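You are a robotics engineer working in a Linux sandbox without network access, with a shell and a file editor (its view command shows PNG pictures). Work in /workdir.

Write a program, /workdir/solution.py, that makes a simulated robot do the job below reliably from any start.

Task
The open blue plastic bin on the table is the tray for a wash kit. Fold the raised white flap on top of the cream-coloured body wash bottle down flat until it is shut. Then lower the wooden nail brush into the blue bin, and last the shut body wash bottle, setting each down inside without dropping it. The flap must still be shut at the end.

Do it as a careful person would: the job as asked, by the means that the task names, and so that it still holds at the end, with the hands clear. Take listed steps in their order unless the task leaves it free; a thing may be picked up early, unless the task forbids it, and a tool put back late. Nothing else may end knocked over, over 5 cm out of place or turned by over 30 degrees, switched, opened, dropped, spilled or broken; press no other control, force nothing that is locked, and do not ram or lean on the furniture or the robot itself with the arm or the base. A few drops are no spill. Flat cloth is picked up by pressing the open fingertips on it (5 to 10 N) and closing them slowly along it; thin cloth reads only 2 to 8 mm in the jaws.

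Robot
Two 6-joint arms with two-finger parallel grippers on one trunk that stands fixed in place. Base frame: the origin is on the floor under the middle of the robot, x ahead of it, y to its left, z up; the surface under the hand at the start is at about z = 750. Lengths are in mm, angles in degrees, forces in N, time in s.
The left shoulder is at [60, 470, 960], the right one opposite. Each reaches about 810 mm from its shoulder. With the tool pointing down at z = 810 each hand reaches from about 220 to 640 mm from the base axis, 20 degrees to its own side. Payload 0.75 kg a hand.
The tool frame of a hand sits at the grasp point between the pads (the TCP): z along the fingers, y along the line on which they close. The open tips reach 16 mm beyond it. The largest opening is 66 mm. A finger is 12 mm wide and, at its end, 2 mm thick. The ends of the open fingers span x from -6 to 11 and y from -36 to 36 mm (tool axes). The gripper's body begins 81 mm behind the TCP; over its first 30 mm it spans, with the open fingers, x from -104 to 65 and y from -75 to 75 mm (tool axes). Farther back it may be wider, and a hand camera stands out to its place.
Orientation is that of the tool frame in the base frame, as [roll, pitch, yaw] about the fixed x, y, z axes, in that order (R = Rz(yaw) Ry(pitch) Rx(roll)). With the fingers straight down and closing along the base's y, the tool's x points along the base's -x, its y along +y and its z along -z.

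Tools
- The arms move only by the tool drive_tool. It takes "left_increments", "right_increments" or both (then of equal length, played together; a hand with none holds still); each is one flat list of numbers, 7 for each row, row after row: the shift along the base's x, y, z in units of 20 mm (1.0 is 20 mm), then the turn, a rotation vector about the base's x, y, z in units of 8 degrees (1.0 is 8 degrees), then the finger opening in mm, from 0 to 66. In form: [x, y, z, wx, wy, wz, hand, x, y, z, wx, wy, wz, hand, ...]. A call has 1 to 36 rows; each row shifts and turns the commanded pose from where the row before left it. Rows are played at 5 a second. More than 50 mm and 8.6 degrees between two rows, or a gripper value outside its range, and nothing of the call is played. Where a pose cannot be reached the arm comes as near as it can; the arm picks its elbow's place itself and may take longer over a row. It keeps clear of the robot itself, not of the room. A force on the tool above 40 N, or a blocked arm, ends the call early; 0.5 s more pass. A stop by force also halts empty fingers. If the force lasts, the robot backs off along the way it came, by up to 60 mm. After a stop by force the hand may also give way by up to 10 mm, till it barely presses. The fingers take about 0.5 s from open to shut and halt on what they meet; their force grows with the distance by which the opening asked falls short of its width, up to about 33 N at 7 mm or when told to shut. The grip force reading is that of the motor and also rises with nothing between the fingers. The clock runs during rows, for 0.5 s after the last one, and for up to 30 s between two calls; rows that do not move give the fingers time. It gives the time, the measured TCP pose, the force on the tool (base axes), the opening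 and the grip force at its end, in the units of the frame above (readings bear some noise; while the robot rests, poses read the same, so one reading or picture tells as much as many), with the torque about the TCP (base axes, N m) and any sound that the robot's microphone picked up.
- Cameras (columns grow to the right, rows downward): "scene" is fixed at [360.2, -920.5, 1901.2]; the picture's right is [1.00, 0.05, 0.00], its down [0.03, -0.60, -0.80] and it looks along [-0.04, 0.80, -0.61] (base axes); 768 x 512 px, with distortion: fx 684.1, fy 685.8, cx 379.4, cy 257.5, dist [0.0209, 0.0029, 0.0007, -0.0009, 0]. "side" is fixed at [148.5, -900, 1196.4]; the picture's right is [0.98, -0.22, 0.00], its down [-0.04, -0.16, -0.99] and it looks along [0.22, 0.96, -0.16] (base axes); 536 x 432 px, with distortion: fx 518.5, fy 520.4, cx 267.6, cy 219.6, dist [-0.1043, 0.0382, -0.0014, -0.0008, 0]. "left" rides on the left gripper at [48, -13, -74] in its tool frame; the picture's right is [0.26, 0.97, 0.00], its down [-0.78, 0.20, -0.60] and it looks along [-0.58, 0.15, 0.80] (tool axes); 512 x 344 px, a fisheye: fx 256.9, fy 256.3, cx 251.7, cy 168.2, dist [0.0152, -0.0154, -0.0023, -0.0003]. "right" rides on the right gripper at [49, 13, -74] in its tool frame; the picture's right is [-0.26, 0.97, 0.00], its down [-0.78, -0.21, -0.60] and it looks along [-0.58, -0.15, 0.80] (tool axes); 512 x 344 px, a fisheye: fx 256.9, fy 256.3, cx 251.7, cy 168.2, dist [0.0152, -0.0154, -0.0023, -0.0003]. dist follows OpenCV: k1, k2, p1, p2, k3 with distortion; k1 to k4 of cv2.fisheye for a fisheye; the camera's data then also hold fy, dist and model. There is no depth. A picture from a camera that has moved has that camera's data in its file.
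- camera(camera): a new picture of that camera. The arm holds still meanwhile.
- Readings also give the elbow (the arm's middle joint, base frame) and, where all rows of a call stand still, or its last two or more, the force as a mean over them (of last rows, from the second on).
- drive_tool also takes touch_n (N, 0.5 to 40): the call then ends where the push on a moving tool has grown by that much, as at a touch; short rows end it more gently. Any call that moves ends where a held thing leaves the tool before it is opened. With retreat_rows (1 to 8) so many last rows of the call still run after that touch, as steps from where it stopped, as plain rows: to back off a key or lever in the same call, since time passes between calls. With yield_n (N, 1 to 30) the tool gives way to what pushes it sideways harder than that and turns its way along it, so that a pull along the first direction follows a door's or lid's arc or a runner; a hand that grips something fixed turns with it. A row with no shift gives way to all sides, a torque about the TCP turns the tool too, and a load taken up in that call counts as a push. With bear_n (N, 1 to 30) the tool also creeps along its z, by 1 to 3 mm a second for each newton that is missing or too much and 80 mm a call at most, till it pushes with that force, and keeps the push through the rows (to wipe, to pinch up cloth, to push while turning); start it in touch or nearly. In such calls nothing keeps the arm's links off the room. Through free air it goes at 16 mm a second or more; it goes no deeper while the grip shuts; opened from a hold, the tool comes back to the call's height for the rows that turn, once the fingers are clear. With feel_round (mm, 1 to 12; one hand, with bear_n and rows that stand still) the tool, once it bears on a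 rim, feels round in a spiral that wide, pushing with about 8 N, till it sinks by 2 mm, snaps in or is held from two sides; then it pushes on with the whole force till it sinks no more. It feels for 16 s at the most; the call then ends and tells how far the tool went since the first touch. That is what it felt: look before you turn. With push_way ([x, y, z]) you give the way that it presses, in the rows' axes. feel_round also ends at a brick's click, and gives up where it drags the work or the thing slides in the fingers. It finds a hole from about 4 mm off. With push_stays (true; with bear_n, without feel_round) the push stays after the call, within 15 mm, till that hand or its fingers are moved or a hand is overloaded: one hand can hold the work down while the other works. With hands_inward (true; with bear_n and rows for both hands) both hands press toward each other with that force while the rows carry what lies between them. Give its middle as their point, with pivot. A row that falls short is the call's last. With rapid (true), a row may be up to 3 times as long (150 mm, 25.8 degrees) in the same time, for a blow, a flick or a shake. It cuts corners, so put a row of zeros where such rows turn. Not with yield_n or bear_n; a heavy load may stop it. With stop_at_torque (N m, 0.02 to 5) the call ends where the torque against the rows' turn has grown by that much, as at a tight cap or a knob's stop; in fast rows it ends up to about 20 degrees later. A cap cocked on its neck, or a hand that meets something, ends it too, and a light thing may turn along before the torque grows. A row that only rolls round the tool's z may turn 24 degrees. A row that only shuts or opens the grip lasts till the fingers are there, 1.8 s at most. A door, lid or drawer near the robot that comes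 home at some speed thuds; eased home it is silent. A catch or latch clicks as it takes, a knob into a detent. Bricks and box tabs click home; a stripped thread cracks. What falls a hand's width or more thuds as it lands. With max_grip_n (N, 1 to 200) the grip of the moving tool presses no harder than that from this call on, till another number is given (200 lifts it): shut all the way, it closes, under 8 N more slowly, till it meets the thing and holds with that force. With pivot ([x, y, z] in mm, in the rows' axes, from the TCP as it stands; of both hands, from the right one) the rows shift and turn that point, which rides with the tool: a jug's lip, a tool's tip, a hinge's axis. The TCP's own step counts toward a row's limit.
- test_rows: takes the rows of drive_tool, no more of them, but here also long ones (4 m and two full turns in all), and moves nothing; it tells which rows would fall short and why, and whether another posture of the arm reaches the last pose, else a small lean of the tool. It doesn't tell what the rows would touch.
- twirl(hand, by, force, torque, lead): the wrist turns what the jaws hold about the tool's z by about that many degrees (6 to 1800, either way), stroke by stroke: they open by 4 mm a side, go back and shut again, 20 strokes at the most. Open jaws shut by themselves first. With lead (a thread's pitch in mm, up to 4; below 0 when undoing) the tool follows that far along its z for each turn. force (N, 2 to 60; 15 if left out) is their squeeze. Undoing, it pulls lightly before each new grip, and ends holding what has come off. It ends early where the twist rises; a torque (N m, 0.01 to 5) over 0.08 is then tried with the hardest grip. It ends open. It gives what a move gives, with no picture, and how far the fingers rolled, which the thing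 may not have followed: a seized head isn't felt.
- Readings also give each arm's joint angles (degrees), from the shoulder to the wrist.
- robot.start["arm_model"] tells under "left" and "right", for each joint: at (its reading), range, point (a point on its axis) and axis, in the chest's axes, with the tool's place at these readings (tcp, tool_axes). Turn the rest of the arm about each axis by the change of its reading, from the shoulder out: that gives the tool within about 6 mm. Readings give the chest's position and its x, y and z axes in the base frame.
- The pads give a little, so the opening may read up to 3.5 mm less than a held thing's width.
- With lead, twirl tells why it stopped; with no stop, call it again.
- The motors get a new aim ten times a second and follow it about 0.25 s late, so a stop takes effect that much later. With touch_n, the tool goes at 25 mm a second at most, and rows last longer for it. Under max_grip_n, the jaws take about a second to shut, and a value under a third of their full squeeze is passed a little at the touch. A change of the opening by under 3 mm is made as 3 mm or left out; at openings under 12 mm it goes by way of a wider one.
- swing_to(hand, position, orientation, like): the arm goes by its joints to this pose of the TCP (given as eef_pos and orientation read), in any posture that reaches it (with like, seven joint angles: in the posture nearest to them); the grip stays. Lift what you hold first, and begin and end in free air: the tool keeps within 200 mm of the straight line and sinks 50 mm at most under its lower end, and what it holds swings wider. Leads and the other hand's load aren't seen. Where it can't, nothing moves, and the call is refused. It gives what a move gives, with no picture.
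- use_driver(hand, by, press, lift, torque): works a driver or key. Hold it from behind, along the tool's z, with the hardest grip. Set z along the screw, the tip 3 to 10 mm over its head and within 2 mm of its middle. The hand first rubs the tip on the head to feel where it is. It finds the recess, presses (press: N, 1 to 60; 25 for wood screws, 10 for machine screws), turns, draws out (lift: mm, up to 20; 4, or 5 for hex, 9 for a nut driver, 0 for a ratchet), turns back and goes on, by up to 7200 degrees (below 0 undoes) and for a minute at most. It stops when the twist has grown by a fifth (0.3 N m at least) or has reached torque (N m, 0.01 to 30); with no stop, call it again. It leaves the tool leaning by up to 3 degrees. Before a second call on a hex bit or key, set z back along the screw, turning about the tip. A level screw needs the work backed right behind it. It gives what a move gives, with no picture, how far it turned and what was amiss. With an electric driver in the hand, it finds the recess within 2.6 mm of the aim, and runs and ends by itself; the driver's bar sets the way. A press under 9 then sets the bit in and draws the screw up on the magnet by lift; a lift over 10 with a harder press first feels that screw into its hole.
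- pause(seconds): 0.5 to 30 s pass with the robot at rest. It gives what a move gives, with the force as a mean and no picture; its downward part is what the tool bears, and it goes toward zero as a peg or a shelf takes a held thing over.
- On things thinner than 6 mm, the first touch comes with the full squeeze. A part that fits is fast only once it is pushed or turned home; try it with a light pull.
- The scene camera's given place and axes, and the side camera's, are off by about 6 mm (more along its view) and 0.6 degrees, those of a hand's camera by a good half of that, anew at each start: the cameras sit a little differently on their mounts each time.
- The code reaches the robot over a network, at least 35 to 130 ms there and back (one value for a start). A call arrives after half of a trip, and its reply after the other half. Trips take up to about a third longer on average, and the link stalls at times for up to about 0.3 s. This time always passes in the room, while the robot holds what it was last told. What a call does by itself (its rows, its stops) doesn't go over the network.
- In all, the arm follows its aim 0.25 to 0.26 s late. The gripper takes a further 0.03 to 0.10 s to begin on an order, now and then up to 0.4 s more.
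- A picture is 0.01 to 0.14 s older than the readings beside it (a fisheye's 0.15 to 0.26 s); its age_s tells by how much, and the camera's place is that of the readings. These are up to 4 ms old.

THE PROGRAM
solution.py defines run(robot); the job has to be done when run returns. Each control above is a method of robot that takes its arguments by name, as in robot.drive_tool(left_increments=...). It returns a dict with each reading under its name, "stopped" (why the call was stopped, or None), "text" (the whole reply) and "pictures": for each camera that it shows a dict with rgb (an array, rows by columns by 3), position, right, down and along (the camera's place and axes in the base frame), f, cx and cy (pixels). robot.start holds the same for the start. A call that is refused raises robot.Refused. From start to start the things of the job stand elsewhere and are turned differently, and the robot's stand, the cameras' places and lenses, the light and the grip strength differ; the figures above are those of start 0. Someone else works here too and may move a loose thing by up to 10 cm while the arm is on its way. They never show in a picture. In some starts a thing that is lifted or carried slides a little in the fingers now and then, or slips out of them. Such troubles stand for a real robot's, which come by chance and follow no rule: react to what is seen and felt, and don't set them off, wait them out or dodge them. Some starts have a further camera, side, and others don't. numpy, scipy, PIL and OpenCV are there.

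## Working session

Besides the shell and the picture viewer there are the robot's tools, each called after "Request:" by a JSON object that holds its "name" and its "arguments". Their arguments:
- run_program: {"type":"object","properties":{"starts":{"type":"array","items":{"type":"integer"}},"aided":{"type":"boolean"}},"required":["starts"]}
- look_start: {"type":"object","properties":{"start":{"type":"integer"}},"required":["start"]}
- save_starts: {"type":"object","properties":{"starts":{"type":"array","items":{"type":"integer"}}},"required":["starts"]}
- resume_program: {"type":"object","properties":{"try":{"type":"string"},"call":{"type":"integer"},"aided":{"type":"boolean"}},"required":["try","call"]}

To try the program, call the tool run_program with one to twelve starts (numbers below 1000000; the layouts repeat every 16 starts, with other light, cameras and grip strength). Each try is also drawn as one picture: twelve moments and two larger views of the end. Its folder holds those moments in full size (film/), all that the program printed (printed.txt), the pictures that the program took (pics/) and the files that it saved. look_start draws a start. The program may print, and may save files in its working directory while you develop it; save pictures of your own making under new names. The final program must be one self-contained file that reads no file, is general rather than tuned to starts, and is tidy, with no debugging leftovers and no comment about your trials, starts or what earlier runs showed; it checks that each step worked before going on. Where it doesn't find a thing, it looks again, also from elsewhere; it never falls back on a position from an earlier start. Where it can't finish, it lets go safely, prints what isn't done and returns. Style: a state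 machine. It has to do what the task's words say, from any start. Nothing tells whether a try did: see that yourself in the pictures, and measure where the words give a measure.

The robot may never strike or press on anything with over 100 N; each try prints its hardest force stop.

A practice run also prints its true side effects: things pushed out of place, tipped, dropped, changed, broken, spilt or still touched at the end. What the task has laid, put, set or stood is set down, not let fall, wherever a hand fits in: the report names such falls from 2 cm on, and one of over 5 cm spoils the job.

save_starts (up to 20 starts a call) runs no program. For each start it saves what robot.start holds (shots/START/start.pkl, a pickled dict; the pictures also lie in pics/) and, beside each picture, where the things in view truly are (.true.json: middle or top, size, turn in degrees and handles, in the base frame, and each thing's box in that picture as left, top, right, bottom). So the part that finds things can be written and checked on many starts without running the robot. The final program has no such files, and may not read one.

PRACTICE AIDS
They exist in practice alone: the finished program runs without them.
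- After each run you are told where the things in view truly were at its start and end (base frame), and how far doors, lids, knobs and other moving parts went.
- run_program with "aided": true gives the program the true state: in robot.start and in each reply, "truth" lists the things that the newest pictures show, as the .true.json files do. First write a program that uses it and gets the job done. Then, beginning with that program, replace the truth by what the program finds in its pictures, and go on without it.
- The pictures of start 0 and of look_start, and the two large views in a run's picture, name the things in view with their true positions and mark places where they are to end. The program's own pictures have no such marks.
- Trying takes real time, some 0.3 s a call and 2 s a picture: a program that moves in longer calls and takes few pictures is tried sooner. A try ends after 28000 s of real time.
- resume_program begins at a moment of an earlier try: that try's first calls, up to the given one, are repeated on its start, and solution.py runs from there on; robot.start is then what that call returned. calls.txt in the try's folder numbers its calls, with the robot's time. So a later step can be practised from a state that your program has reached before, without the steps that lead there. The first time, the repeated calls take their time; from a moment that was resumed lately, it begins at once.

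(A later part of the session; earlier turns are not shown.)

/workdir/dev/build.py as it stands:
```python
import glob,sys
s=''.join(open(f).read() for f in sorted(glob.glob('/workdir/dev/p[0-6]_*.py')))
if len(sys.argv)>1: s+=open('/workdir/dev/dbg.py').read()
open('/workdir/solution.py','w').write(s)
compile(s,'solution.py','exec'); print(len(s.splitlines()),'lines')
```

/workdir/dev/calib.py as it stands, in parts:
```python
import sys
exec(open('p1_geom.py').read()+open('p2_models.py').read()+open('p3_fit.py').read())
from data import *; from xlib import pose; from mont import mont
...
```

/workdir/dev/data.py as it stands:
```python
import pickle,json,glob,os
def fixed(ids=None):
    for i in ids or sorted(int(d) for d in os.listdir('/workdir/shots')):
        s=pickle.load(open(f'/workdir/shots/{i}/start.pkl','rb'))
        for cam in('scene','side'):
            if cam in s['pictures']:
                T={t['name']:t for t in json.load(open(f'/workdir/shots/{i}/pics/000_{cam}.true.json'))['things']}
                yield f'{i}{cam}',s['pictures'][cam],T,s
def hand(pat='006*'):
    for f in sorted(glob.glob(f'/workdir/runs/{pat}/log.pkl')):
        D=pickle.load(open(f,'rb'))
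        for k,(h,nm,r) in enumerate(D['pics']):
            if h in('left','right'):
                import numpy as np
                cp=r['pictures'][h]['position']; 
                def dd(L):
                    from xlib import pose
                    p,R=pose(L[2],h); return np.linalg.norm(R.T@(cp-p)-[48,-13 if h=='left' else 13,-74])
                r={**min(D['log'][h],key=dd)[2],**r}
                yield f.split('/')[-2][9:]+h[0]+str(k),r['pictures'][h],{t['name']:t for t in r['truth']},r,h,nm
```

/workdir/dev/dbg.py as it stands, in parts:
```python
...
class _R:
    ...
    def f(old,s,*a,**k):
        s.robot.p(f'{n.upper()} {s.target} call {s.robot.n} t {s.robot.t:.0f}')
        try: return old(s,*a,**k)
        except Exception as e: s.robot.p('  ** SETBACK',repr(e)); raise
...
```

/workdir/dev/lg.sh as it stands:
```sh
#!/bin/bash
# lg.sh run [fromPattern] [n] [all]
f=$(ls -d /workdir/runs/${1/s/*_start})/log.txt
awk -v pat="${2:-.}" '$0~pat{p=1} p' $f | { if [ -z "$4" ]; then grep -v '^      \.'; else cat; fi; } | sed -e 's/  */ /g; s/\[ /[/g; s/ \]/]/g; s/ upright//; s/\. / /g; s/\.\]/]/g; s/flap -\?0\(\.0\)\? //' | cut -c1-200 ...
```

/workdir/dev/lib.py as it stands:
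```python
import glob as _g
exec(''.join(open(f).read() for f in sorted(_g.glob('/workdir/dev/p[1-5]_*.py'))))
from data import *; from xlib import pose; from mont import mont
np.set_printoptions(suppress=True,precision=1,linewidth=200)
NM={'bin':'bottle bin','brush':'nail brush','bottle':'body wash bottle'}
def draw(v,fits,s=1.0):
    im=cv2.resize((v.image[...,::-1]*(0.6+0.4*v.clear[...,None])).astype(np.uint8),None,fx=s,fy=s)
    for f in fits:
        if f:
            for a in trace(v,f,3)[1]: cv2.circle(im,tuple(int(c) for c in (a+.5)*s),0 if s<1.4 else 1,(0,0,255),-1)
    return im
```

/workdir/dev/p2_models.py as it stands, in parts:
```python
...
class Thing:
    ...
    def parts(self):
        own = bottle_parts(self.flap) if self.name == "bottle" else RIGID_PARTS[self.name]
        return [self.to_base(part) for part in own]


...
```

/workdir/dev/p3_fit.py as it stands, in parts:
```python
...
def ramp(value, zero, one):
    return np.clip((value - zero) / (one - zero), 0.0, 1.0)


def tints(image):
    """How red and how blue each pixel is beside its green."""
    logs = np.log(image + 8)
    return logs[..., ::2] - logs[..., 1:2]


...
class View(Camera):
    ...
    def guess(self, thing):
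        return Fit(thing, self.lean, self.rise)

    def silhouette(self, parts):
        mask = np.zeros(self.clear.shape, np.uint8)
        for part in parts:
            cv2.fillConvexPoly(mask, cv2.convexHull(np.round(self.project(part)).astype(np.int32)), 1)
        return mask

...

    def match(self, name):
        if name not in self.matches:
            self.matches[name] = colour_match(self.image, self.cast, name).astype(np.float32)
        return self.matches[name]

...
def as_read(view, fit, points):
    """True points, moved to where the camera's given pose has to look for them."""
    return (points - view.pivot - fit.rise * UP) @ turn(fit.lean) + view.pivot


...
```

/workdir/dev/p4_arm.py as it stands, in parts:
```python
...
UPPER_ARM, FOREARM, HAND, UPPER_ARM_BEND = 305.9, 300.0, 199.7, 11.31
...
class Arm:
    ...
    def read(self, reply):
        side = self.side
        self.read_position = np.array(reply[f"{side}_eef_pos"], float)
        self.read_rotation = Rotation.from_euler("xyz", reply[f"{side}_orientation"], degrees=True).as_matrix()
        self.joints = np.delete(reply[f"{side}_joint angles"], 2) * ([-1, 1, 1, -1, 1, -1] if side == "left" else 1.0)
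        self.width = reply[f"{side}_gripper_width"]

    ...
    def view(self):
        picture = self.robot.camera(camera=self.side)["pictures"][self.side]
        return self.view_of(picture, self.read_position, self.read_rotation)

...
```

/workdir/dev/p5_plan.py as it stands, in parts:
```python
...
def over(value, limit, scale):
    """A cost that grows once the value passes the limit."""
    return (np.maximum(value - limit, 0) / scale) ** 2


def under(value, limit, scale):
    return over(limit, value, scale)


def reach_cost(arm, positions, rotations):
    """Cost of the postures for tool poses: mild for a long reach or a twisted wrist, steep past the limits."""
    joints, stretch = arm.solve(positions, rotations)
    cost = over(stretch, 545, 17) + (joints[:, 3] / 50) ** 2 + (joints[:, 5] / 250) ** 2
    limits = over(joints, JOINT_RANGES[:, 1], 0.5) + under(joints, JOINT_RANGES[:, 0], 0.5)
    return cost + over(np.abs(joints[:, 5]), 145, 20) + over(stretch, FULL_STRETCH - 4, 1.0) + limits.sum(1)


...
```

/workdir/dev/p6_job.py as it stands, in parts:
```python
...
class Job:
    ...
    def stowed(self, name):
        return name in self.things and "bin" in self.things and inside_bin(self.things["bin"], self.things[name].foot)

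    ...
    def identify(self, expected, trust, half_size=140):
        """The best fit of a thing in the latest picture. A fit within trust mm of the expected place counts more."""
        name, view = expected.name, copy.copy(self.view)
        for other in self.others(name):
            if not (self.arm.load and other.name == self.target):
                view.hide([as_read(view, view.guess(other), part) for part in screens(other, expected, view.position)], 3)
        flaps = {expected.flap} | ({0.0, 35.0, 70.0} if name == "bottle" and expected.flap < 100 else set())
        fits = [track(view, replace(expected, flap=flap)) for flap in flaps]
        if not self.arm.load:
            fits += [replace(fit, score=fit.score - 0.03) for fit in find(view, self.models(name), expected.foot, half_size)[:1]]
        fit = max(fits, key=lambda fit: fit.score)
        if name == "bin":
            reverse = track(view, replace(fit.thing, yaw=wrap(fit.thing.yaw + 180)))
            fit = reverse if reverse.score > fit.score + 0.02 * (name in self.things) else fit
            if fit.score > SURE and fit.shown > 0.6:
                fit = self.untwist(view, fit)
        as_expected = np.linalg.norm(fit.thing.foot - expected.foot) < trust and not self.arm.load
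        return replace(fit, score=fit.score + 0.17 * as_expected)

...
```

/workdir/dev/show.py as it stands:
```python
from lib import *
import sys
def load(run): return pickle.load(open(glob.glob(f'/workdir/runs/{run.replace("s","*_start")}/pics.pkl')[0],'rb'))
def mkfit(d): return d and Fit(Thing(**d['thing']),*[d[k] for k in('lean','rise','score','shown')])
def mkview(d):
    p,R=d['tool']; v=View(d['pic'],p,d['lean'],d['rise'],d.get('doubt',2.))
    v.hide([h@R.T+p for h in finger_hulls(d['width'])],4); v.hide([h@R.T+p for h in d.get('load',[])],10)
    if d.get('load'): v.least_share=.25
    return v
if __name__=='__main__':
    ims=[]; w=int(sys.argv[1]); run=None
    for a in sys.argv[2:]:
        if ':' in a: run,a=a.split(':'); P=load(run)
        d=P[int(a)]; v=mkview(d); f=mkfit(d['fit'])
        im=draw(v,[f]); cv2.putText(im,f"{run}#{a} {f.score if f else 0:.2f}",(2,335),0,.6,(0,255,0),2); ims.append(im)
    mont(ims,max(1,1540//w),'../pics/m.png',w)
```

```bash
cd /workdir/dev; ./lg.sh 011s2 . 70; echo; ./lg.sh 011s9 . 70
```

```text
SEARCH bottle call 0 t 0
 see#0 bottle z1019 s0.99 sh1.00 [310.9 -212.5 750] yaw 172 flap 108 lean [-1.7 0 0] rise -0.8 err [-9.1 7.5] 4.1
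SEARCH bin call 3 t 10
 see#1 bin z1034 s0.74 sh0.97 [570.8 151.7 750] yaw -19 lean [2.3 -1.1 -2.9] rise 4.5 err [-4.2 -5.3] -0.2
SEARCH brush call 6 t 21
 see#2 brush z1004 s0.98 sh1.00 [500.3 -39.5 750] yaw 87 lean [-1.4 -0.1 0] rise 0.1 err [-2.7 4.5] 3.3
FOLD None call 9 t 30
 stance right [0.8 -0.1 0]
 see#3 bottle z1023 s0.86 sh1.00 [319.2 -217.1 750] yaw 172 flap 110 lean [-0.9 -0.5 0] rise -0.8 err [-0.8 2.9] 4.4
 see#4 bottle z1001 s0.96 sh1.00 [318.6 -218.3 750] yaw 172 flap 110 lean [-1.1 -0.5 0] rise -0.0 err [-1.4 1.7] 4.1
 see#5 bottle z993 s0.72 sh0.95 [321.5 -217.7 750] yaw 172 flap 13 lean [-0.6 -0.6 0] rise 0.6 err [1.5 2.3] 4.1
PRESS None call 26 t 53
 stance right [0.6 -0.1 0]
 see#6 bottle z996 s0.91 sh1.00 [319.8 -218.1 750] yaw 173 flap 15 lean [-0.9 -0.5 0] rise 1.2 err [-0.2 1.9] 4.9
 see#7 bottle z997 s0.90 sh1.00 [319.6 -218.6 750] yaw 173 flap 2 lean [-1.1 -0.5 0] rise 1.8 err [-0.4 1.4] 4.7
PICK brush call 47 t 82
 transfer right brush [380 -100 750] 0 [168 -10 16.5 8.7] [0 0 0 2.3 0.2] cost [2.1] [0.3]
 see#8 brush z1007 s1.02 sh1.00 [501.4 -43.5 750] yaw 87 lean [-1.2 -0 0] rise -0.2 err [-1.6 0.5] 3.0
 see#9 brush z848 s0.93 sh1.00 [501.4 -45 750] yaw 87 lean [-1.2 -0.3 0] rise -1.0 err [-1.6 -1] 2.8
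 see#10 brush z782 s0.86 sh0.82 [500.6 -44.5 750] yaw 86 lean [-1.1 -0.3 0] rise -0.7 err [-2.4 -0.5] 2.5
PLACE brush call 63 t 126
SET_DOWN brush call 63 t 126
 !! moved nail brush [382.0, -102.0, 768.0] -> [382.0, -101.0, 767.0] yaw 178.0 178.0 tilt 0
PICK brush call 78 t 156
 transfer left bin [570.8 151.7 750] -19 [248 -10 25.8 15.1] [6 18.8 2.1 0.1 6.6] cost [8] [9.5]
 see#11 brush z1016 s0.84 sh1.00 [379.8 -95.7 750] yaw -3 lean [3.5 -2 -2.9] rise 1.6 err [-2.2 5.3] -0.6
 see#12 brush z832 s0.66 sh1.00 [382.8 -98.4 750] yaw -3 lean [4.8 -3.5 -2.9] rise -2.3 err [0.8 2.6] -0.8
 see#13 brush z782 s0.71 sh0.71 [383.5 -100.1 750] yaw -3 lean [3.6 -3.1 -2.9] rise -2.1 err [1.5 0.9] -0.6
PLACE brush call 92 t 192
 see#14 bin z1027 s0.56 sh0.49 [573.5 157.1 750] yaw -20 lean [4 -1.2 -2.9] rise -2.7 err [-1.5 0.1] -1.2
 plan left bin [11.2 -14.5 0 -10.9 -2.9] 6.8
SET_DOWN brush call 94 t 195
 !! moved nail brush [580.0, 138.0, 772.0] -> [580.0, 139.0, 771.0] yaw 158.0 158.0 tilt 0
INSPECT None call 112 t 222
 see#15 bin z1047 s0.73 sh0.97 [571.2 152.5 750] yaw -19 lean [2.5 -1.2 -2.9] rise 3.9 err [-3.8 -4.5] -0.5
 see#16 brush z1053 s0.99 sh0.48 [577.2 134.9 754] yaw -24 lean [3.1 -1.9 -2.9] rise -2.3 err [-2.8 -4.1] -1.6
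PICK bottle call 114 t 225
 transfer right bottle [380 -100 750] 0 [-79.8 0 0 0] [0 0 0 0 0] cost [0] [0.3]
 see#17 bottle z1013 s1.02 sh1.00 [316.9 -214.5 750] yaw 172 lean [-1.3 -0.5 0] rise 0.2 err [-3.1 5.5] 3.8
 see#18 bottle z986 s1.01 sh1.00 [318.6 -215.7 750] yaw 172 lean [-1.2 -0.6 0] rise 1.5 err [-1.4 4.3] 3.6
 see#19 bottle z918 s0.84 sh0.95 [319.3 -216.1 750] yaw -9 lean [-1.2 -0.5 0] rise 1.2 err [-0.7 3.9] 3.0
PLACE bottle call 127 t 263
SET_DOWN bottle call 127 t 263
PICK bottle call 142 t 287
 transfer left bin [571.2 152.5 750] -19 [-71.3 36 0 0] [9.1 55.9 12.2 0 0] cost [2] [1]
 see#20 bottle z1002 s0.67 sh1.00 [374.9 -97 750] yaw -6 lean [2.6 -2.1 -2.9] rise -2.6 err [-4.1 0] -3.5
 see#21 bottle z971 s0.57 sh0.61 [379.5 -94.3 750] yaw -3 lean [3.2 -2.4 -2.9] rise -3.8 err [0.5 2.7] -0.3
 see#22 bottle z917 s0.53 sh0.65 [380.6 -95.9 750] yaw -1 lean [3.3 -2.7 -2.9] rise -2.7 err [1.6 1.1] 1.8
 !! moved body wash bottle [379.0, -97.0, 838.0] -> [376.0, -97.0, 838.0] yaw -3.0 -2.0 tilt 1
PLACE bottle call 156 t 317
 see#23 bin z1079 s0.29 sh0.11 [569.3 160.4 750] yaw -20 lean [4.1 0.1 -2.9] rise -2.3 err [-5.7 3.4] -0.8
 see#24 bin z1078 s0.38 sh0.18 [572.2 157.3 750] yaw -19 lean [4.1 -0.8 -2.9] rise -1.2 err [-2.8 0.3] -0.1
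 see#25 bin z1069 s0.32 sh0.11 [565.5 164.6 750] yaw -20 lean [4.2 0.2 -2.9] rise -2.7 err [-9.5 7.6] -1.0
 plan left bin [9.9 55.9 11.2 0 0] 1.0
SET_DOWN bottle call 164 t 326
INSPECT None call 176 t 343
 see#26 bin z1048 s0.66 sh0.64 [570.1 155.6 750] yaw -20 lean [3.8 -1.6 -2.9] rise -1.1 err [-4.9 -1.4] -1.2
 see#27 bottle z1049 s0.75 sh0.74 [592 195.8 754] yaw -13 flap 2 lean [3.1 -2.3 -2.9] rise -0.9 err [-3 -4.2] -2.5
END 352.0 179 real 434

SEARCH bottle call 0 t 0
 see#0 bottle z1024 s0.74 sh0.96 [248.7 12.3 750] yaw -73 flap 109 lean [2.6 2.2 0] rise 0.3 err [-5.3 -10.7] -0.0
SEARCH bin call 3 t 9
 see#1 bin z1024 s0.71 sh0.94 [623.9 96.6 750] yaw 46 lean [1.7 3.4 -1.3] rise -0.6 err [-5.1 -14.4] -1.5
SEARCH brush call 5 t 17
 see#2 brush z1016 s1.05 sh1.00 [358.3 -286.5 750] yaw 172 lean [-3.2 0.3 0] rise -2.1 err [-20.7 6.5] -3.4
FOLD None call 8 t 24
 stance right [1 5.7 -0.2]
 see#3 bottle z1009 s0.88 sh0.93 [252.9 12 750] yaw -75 flap 108 lean [-1.3 -5.5 0] rise -4.8 err [-1.1 -11] -1.6
 see#4 bottle z1000 s0.97 sh0.99 [253.5 11.9 750] yaw -73 flap 109 lean [-1.5 -5.5 0] rise -7.0 err [-0.5 -11.1] -0.3
 see#5 bottle z995 s0.83 sh0.97 [253.2 10.5 750] yaw -76 flap 12 lean [-1.2 -5.6 0] rise -7.1 err [-0.8 -12.5] -2.7
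PRESS None call 25 t 49
 stance right [0.9 8.7 -0.2]
 see#6 bottle z992 s0.92 sh0.91 [253 10.8 750] yaw -75 flap 15 lean [-1.8 -5.3 0] rise -6.6 err [-1 -12.2] -1.8
 see#7 bottle z1003 s0.95 sh0.85 [253.5 11 750] yaw -73 flap 2 lean [-1.9 -5.5 0] rise -5.0 err [-0.5 -12] -0.2
PICK brush call 43 t 73
 transfer right brush [400 0 750] 90 [201 -9 2.5 -0.6] [0 0 0 3.7 -0.6] cost [0.2] [0.4]
 see#8 brush z1016 s1.00 sh1.00 [370.6 -294 750] yaw 173 lean [-4.6 -3.4 0] rise -5.6 err [-8.4 -1] -1.8
 see#9 brush z848 s1.03 sh1.00 [377.2 -292.3 750] yaw 170 lean [-5 -3.1 0] rise -7.5 err [-1.8 0.7] -4.6
 see#10 brush z845 s1.03 sh1.00 [377.3 -291.3 750] yaw 171 lean [-4.9 -3.2 0] rise -7.7 err [-1.7 1.7] -4.5
 see#11 brush z782 s0.92 sh1.00 [378.3 -291.6 750] yaw 170 lean [-4.7 -3.6 0] rise -6.6 err [-0.7 1.4] -5.3
PLACE brush call 60 t 114
SET_DOWN brush call 60 t 114
 !! moved nail brush [398.0, 6.0, 768.0] -> [398.0, 6.0, 767.0] yaw -87.0 -87.0 tilt 0
PICK brush call 76 t 139
 transfer left bin [623.9 96.6 750] 46 [110.6 9.1 8.6 0.5] [9.2 -29.4 35.7 27.8 11.1] cost [0.6] [17.8]
 see#12 brush z1006 s1.00 sh1.00 [391.5 -3.4 750] yaw 92 lean [2.5 3.1 -1.3] rise -2.0 err [-6.5 -9.4] -1.0
 see#13 brush z844 s0.75 sh1.00 [393.8 -4.1 750] yaw 92 lean [1.7 2.6 -1.3] rise -2.0 err [-4.2 -10.1] -1.0
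 see#14 brush z780 s0.72 sh0.87 [393.9 -4.5 750] yaw 92 lean [1.5 2.7 -1.3] rise -1.9 err [-4.1 -10.5] -0.9
PLACE brush call 90 t 168
 see#15 bin z1014 s0.57 sh0.49 [626 104.3 750] yaw 48 lean [1 3.6 -1.3] rise -4.2 err [-3 -6.7] -0.3
 plan left bin [7.8 -29.2 35.2 28.6 6.9] 16.6
SET_DOWN brush call 92 t 170
 !! moved nail brush [660.0, 98.0, 779.0] -> [667.0, 102.0, 771.0] yaw -100.0 -99.0 tilt 0
INSPECT None call 108 t 195
 see#16 bin z1028 s0.68 sh0.98 [622.8 98.5 750] yaw 47 lean [1.5 3 -1.3] rise -3.4 err [-6.2 -12.5] -1.3
 see#17 brush z1028 s0.39 sh1.00 [661.8 88.6 754] yaw 80 lean [1.6 2.8 -1.3] rise -3.5 err [-5.2 -13.4] -1.0
 see#18 bin z1044 s0.70 sh0.91 [622.1 102.5 750] yaw 47 lean [1.7 3.4 -1.3] rise -4.7 err [-6.9 -8.5] -1.0
 see#19 brush z1043 s0.37 sh1.00 [665 90.5 754] yaw 81 lean [1.4 3 -1.3] rise -3.1 err [-2 -11.5] 0.0
 see#20 bin z1059 s0.76 sh0.88 [624.4 102.8 750] yaw 47 lean [0.7 3.9 -1.3] rise -4.2 err [-4.6 -8.2] -0.7
 see#21 brush z1060 s0.46 sh1.00 [663.9 86 754] yaw 81 lean [0.7 3.2 -1.3] rise -4.4 err [-3.1 -16] 0.4
PICK bottle call 114 t 208
 transfer left bin [624.4 102.8 750] 47 [-83.9 29.6 0 0] [-8.6 42.7 0 0 0] cost [1.5] [0]
 see#22 bottle z1018 s0.64 sh1.00 [251.2 13 750] yaw -73 lean [1.9 2 -1.3] rise -1.2 err [-2.8 -10] 0.2
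 see#23 bottle z972 s0.68 sh0.61 [244 9.2 750] yaw -76 lean [3.3 1.4 -1.3] rise 0.6 err [-10 -13.8] -2.8
 see#24 bottle z970 s0.70 sh0.66 [243.8 8.9 750] yaw -75 lean [3.2 1.4 -1.3] rise 1.0 err [-10.2 -14.1] -1.8
 see#25 bottle z921 s0.58 sh0.66 [243.6 11.1 750] yaw -71 lean [3.3 1.8 -1.3] rise 1.5 err [-10.4 -11.9] 2.3
PLACE bottle call 127 t 238
 see#26 bin z1095 s0.55 sh0.62 [619.1 101.1 750] yaw 47 lean [1.1 3.8 -1.3] rise -2.0 err [-9.9 -9.9] -0.7
 plan left bin [-8.2 43 176.8 0 0] 0.0
SET_DOWN bottle call 129 t 242
 !! moved body wash bottle [583.0, 136.0, 842.0] -> [581.0, 139.0, 842.0] yaw -136.0 -136.0 tilt 1
INSPECT None call 141 t 258
 see#27 bin z1022 s0.71 sh0.87 [619 96.5 750] yaw 48 lean [0.8 4.3 -1.3] rise -3.4 err [-10 -14.5] -0.0
 see#28 bottle z1020 s0.58 sh0.75 [577.3 127.8 754] yaw -135 lean [1.4 3.8 -1.3] rise -1.4 err [-4.7 -10.2] 0.7
END 266.6 144 real 338
```

```bash
cd /workdir/dev; python3 show.py 512 011s9:17 21 011s0:14 011s2:23 24 22 && echo ok; ./lg.sh 011s12 . 50
```

```text
ok
SEARCH bottle call 0 t 0
 see#0 bottle z1021 s0.91 sh1.00 [355.8 -95 750] yaw -143 flap 110 lean [1.7 -1.5 0] rise 3.6 err [6.8 -6] 0.8
SEARCH bin call 3 t 11
 see#1 bin z1052 s0.73 sh0.88 [564 -17.1 750] yaw 100 lean [1 -1.6 -0.3] rise 4.4 err [6 -9.1] -0.1
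SEARCH brush call 5 t 18
 see#2 brush z1023 s1.05 sh1.00 [557.3 -309.4 750] yaw 163 lean [0.5 -2.1 -0.3] rise 4.5 err [4.3 -5.4] 0.1
FOLD None call 7 t 23
 stance right [0.8 -0 0]
 see#3 bottle z1014 s0.93 sh0.96 [357.3 -95.5 750] yaw -143 flap 109 lean [1.9 -1.5 -0.3] rise 3.7 err [8.3 -6.5] 0.8
 see#4 bottle z998 s0.99 sh1.00 [357.2 -95.2 750] yaw -143 flap 110 lean [1.8 -1.7 -0.3] rise 3.4 err [8.2 -6.2] 0.9
 see#5 bottle z993 s0.84 sh0.95 [357.8 -95.8 750] yaw -143 flap 6 lean [2 -1.4 -0.3] rise 4.9 err [8.8 -6.8] 1.3
PRESS None call 24 t 47
 stance right [0.6 -0 0]
 see#6 bottle z995 s0.92 sh1.00 [357.8 -96.1 750] yaw -143 flap 5 lean [1.8 -1.5 -0.3] rise 5.6 err [8.8 -7.1] 1.0
 see#7 bottle z997 s0.93 sh1.00 [357.5 -96.3 750] yaw -144 flap 1 lean [1.7 -1.5 -0.3] rise 5.2 err [8.5 -7.3] -0.5
PICK brush call 41 t 70
 transfer right bin [564 -17.1 750] 100 [264.3 27.4 -0 1.6] [11.4 -32.8 148.7 -28.4 4] cost [4.6] [21.2]
 see#8 brush z1018 s0.94 sh1.00 [559.6 -316.3 750] yaw 162 lean [1.3 -1.9 -0.3] rise 5.3 err [6.6 -12.3] -0.8
 see#9 brush z843 s0.93 sh1.00 [560.1 -313.4 750] yaw 162 lean [0.8 -2.8 -0.3] rise 2.9 err [7.1 -9.4] -0.6
 see#10 brush z781 s0.73 sh1.00 [559.8 -313.8 750] yaw 163 lean [0.8 -1.2 -0.3] rise 4.5 err [6.8 -9.8] -0.1
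 !! moved nail brush [553.0, -304.0, 767.0] -> [553.0, -307.0, 767.0] yaw 163.0 163.0 tilt 0
PLACE brush call 56 t 108
 see#11 bin z1073 s0.66 sh0.34 [567.9 -16.1 750] yaw 100 lean [1.1 -2 -0.3] rise 2.9 err [9.9 -8.1] -0.5
 plan right bin [13.6 -37.4 148.3 -31.5 14.8] 26.7
SET_DOWN brush call 58 t 111
 !! moved nail brush [594.0, 6.0, 783.0] -> [604.0, -2.0, 771.0] yaw -103.0 -104.0 tilt 0
INSPECT None call 79 t 145
 see#12 bin z1029 s0.69 sh0.91 [563 -14.5 750] yaw 100 lean [0.6 -2 -0.3] rise 3.7 err [5 -6.5] 0.2
 see#13 brush z1030 s0.74 sh0.68 [609.2 -5.7 754] yaw -104 lean [1.3 -2.1 -0.3] rise 3.5 err [5.2 -3.7] 0.3
PICK bottle call 81 t 148
 transfer right bin [563 -14.5 750] 100 [-75.6 38 0 0] [-10 55.3 10.5 0 0] cost [2.6] [0.2]
 see#14 bottle z1027 s0.96 sh1.00 [346.4 -89.2 750] yaw -143 lean [0.4 -2.5 -0.3] rise 2.5 err [-2.6 -0.2] 0.1
 see#15 bottle z964 s0.60 sh0.67 [357.8 -104.1 750] yaw -144 lean [2.2 -0.9 -0.3] rise -1.0 err [8.8 -15.1] -1.2
 see#16 bottle z968 s0.72 sh0.62 [358.4 -103.7 750] yaw -144 lean [2.2 -0.6 -0.3] rise -1.7 err [9.4 -14.7] -1.4
 see#17 bottle z921 s0.54 sh0.60 [358.9 -102.1 750] yaw -154 lean [1.5 -0.6 -0.3] rise -1.3 err [9.9 -13.1] -11.3
PLACE bottle call 94 t 181
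 see#18 bin z1075 s0.62 sh0.48 [566.6 -16.7 750] yaw 99 lean [1.6 -1.2 -0.3] rise 1.7 err [8.6 -8.7] -1.0
 plan right bin [-0.6 42.1 192 0 0] 0.4
SET_DOWN bottle call 96 t 185
INSPECT None call 110 t 205
 see#19 bin z1063 s0.73 sh0.95 [562.9 -16.1 750] yaw 100 lean [1 -1.7 -0.3] rise 3.8 err [4.9 -8.1] 0.1
 see#20 bottle z1065 s0.77 sh0.87 [522.4 -25.4 754] yaw -60 flap 1 lean [1.1 -2 -0.3] rise 5.7 err [5.4 -6.4] -0.9
END 213.2 113 real 267
```

View /workdir/pics/m.png

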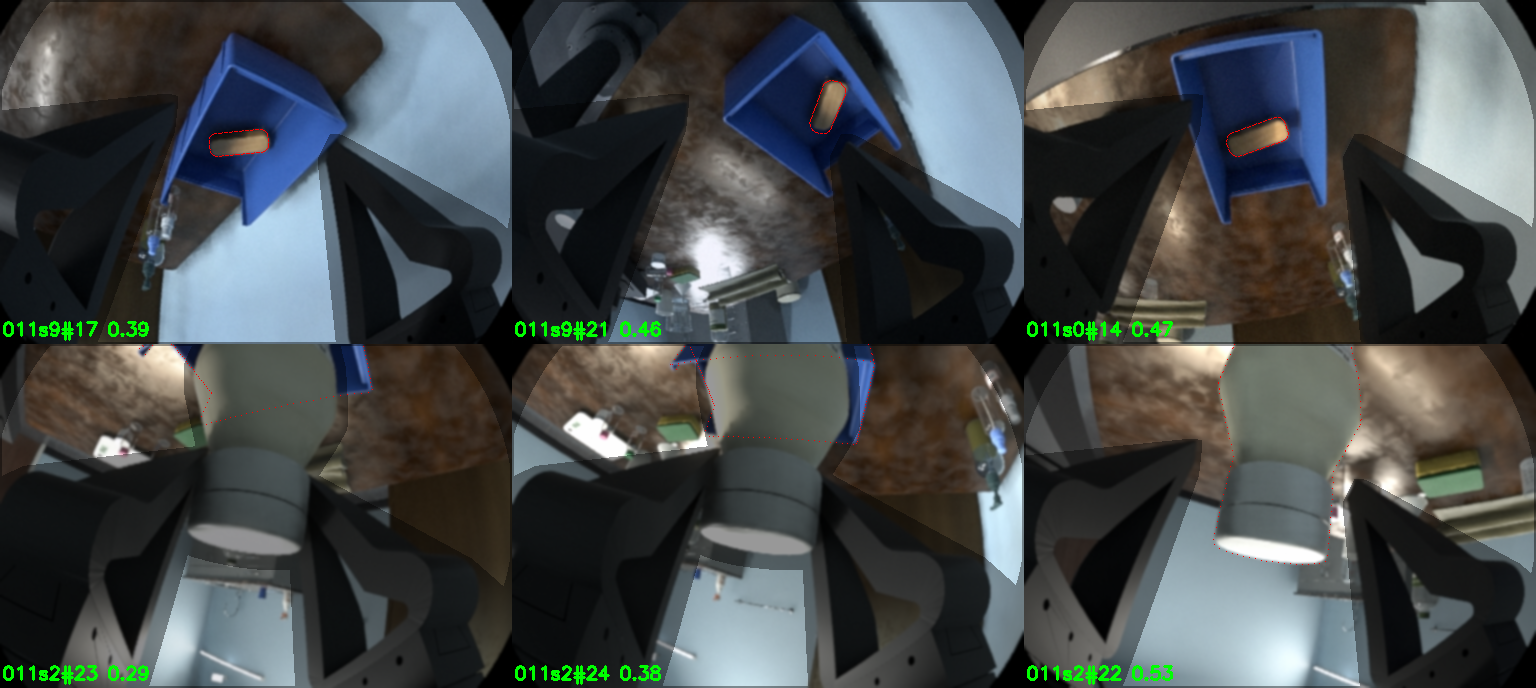

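```bash
cd /workdir/dev; cat lib.py | head -40; cat > /tmp/c.py <<'E'
import sys; sys.path.insert(0,'/workdir/dev')
from show import *
for run,i in (('011s9',17),('011s9',21),('011s0',14),('011s2',16),('011s12',13),('011s0',20),('011s9',28),('011s2',27),('011s12',20)):
    d=load(run)[i]; v=mkview(d); f=mkfit(d['fit'])
    m=v.silhouette([as_read(v,f,p) for p in f.thing.parts()])*(v.clear>0)
    ins=cv2.erode(m.astype(np.uint8),np.ones((5,5)))>0; out=(cv2.dilate(m.astype(np.uint8),np.ones((15,15)))>0)&~(cv2.dilate(m.astype(np.uint8),np.ones((7,7)))>0)
    t=tints(v.image); q=[10,30,50,90]
    np.set_printoptions(precision=2)
    print(run,i,d['name'],'in red',np.percentile(t[ins][:,0],q),'blue',np.percentile(t[ins][:,1],q),'G',np.percentile(v.image[ins][:,1],q).round(),'| out blue',np.percentile(t[out][:,1],q),'G',np.percentile(v.image[out][:,1],q).round())
E
python3 /tmp/c.py
```

```text
import glob as _g
exec(''.join(open(f).read() for f in sorted(_g.glob('/workdir/dev/p[1-5]_*.py'))))
from data import *; from xlib import pose; from mont import mont
np.set_printoptions(suppress=True,precision=1,linewidth=200)
NM={'bin':'bottle bin','brush':'nail brush','bottle':'body wash bottle'}
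def draw(v,fits,s=1.0):
    im=cv2.resize((v.image[...,::-1]*(0.6+0.4*v.clear[...,None])).astype(np.uint8),None,fx=s,fy=s)
    for f in fits:
        if f:
            for a in trace(v,f,3)[1]: cv2.circle(im,tuple(int(c) for c in (a+.5)*s),0 if s<1.4 else 1,(0,0,255),-1)
    return im
011s9 17 brush in red [0.01 0.05 0.14 0.17] blue [-0.27 -0.25 -0.2  -0.05] G [ 28.  66.  88. 144.] | out blue [0.55 0.58 0.59 0.81] G [17. 22. 27. 82.]
011s9 21 brush in red [0.02 0.08 0.14 0.16] blue [-0.27 -0.25 -0.23 -0.06] G [ 46.  70. 104. 139.] | out blue [0.55 0.61 0.65 0.86] G [13. 19. 23. 58.]
011s0 14 brush in red [0.12 0.14 0.17 0.21] blue [-0.34 -0.29 -0.26 -0.19] G [ 53.  67.  81. 174.] | out blue [0.5  0.55 0.59 0.66] G [20. 23. 25. 55.]
011s2 16 brush in red [-0.48  0.03  0.19  0.2 ] blue [-0.35 -0.34 -0.32  0.57] G [ 37. 121. 161. 178.] | out blue [0.5  0.56 0.57 0.66] G [27. 32. 37. 70.]
011s12 13 brush in red [-0.38  0.19  0.2   0.22] blue [-0.35 -0.33 -0.32  0.51] G [ 68.  77.  88. 111.] | out blue [0.5  0.52 0.53 0.57] G [32. 41. 47. 66.]
011s0 20 bottle in red [-0.15 -0.08  0.    0.02] blue [-0.11 -0.03 -0.02  0.24] G [ 66. 107. 152. 240.] | out blue [0.18 0.38 0.47 0.59] G [21. 25. 28. 55.]
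011s9 28 bottle in red [-0.37 -0.18 -0.08 -0.02] blue [-0.06  0.03  0.04  0.53] G [ 33.  82. 125. 236.] | out blue [0.06 0.54 0.56 0.65] G [ 27.  36.  44. 101.]
011s2 27 bottle in red [-0.22 -0.05 -0.01  0.01] blue [-0.11 -0.03 -0.    0.31] G [ 81. 144. 202. 255.] | out blue [-0.28  0.44  0.5   0.56] G [35. 41. 48. 85.]
011s12 20 bottle in red [-0.19 -0.02  0.    0.04] blue [-0.14 -0.12 -0.03  0.38] G [ 18. 129. 168. 197.] | out blue [-0.3   0.44  0.5   0.55] G [21. 40. 50. 84.]
```

```bash
cd /workdir/dev; python3 - <<'E'
import re
def sub(f,a,b):
    s=open(f).read(); assert s.count(a)==1,(f,a,s.count(a)); open(f,'w').write(s.replace(a,b))
sub('p3_fit.py','''    def match(self, name):
''','''    def shade(self, name, parts):
        """In front of these parts of the blue bin, whatever is not blue suits the named thing, however dim it is."""
        not_blue = self.silhouette(parts) * ramp(tints(self.image)[..., 1], 0.3, 0.1)
        self.matches = {name: np.maximum(self.match(name), not_blue).astype(np.float32)}

    def match(self, name):
''')
sub('p6_job.py','''        flaps = {expected.flap} |''','''        if name != "bin" and self.stowed(name):
            view.shade(name, [as_read(view, view.guess(expected), part) for part in self.things["bin"].parts()])
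        flaps = {expected.flap} |''')
sub('p5_plan.py','''    return cost + over(np.abs(joints[:, 5]), 145, 20)''','''    # An upper arm that leans back swings the elbow out beside or behind the robot, where a wall may stand.
    outward = np.sign(arm.shoulder[1]) * np.sin(np.radians(joints[:, 0])) * np.sin(np.radians(joints[:, 1])) * UPPER_ARM
    cost += over(outward, 80, 4) + under(joints[:, 1], -27, 2)
    return cost + over(np.abs(joints[:, 5]), 145, 20)''')
E
python3 build.py dbg; cat t5.py | head -30
```

```text
1577 lines
from t3 import *
np.set_printoptions(precision=0)
for i in map(int,sys.argv[1:]):
    arms,th=layout(i); A=list(arms.values()); s=pickle.load(open(f'/workdir/shots/{i}/start.pkl','rb'))
    print(i,'spots',bare_spots(View(s['pictures']['scene']),list(th.values()),A))
    for n,t in th.items():
        a=min(A,key=lambda a:a.distance(t.foot)); t0=time.time(); p,R=look_pose(a,[t],Room([],[t]),45,FREE_HEIGHT,attitude(a.bearing(t.foot))); print('  look',n,p-t.foot,turn_of(R@attitude(a.bearing(t.foot)).T),'%.1f'%(time.time()-t0))
    for n in('brush','bottle'):
        oth=[t for m,t in th.items() if m!=n]; tr,g,d,c=best_transfer(A,th[n],oth,th['bin']); a=tr.arm
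        if c>UNFIT: continue
        a.load=[tr.in_hand(p,g[None])[0] for p in replace(th[n],foot=np.zeros(3),yaw=0.).parts()]; a.width=36
        P,W=one(tr.drop_poses(g[None],d[None])); p,R=look_pose(a,[th["bin"]],Room([],list(th.values())),0,tr.height,W,P); c4=th['bin'].to_base(block((-74,74),(-117,117),(125,)))
        print('  held',n,'cost %.0f'%c,p-P,turn_of(R@W.T),'corners',a.field_of_view()(((c4-p)@R)[None])); a.load=[]; a.width=66; th[n]=tr.dropped(d)
```

```bash
cd /workdir/dev; python3 - <<'E'
def sub(f,a,b):
    s=open(f).read(); assert s.count(a)==1,(f,a,s.count(a)); open(f,'w').write(s.replace(a,b))
sub('p5_plan.py','''    outward = np.sign(arm.shoulder[1]) * np.sin(np.radians(joints[:, 0])) * np.sin(np.radians(joints[:, 1])) * UPPER_ARM
''','''    waist, back = np.radians([joints[:, 0], np.minimum(joints[:, 1], 0)])
    outward = np.sign(arm.shoulder[1]) * np.sin(waist) * np.sin(back) * UPPER_ARM
''')
E
python3 build.py dbg; OMP_NUM_THREADS=1 python3 t5.py 0 | cut -c1-150
```

```text
1578 lines
0 spots [array([440., 180., 750.]), array([500., 200., 750.])]
  look bin [-165.  -89.  287.] [ 27. -13.   1.] 0.0
  look brush [-86.   3. 279.] [-1. -2.  1.] 0.0
  look bottle [-23.  29. 265.] [0. 0. 0.] 0.0
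  held brush cost 3 [  9.  28. 252.] [24. 25. 18.] corners [[17. 12. 13. -2.]]
  held bottle cost 0 [ -53. -129.  189.] [ -2.   1. -13.] corners [[-42.  17.  12.  12.]]
```

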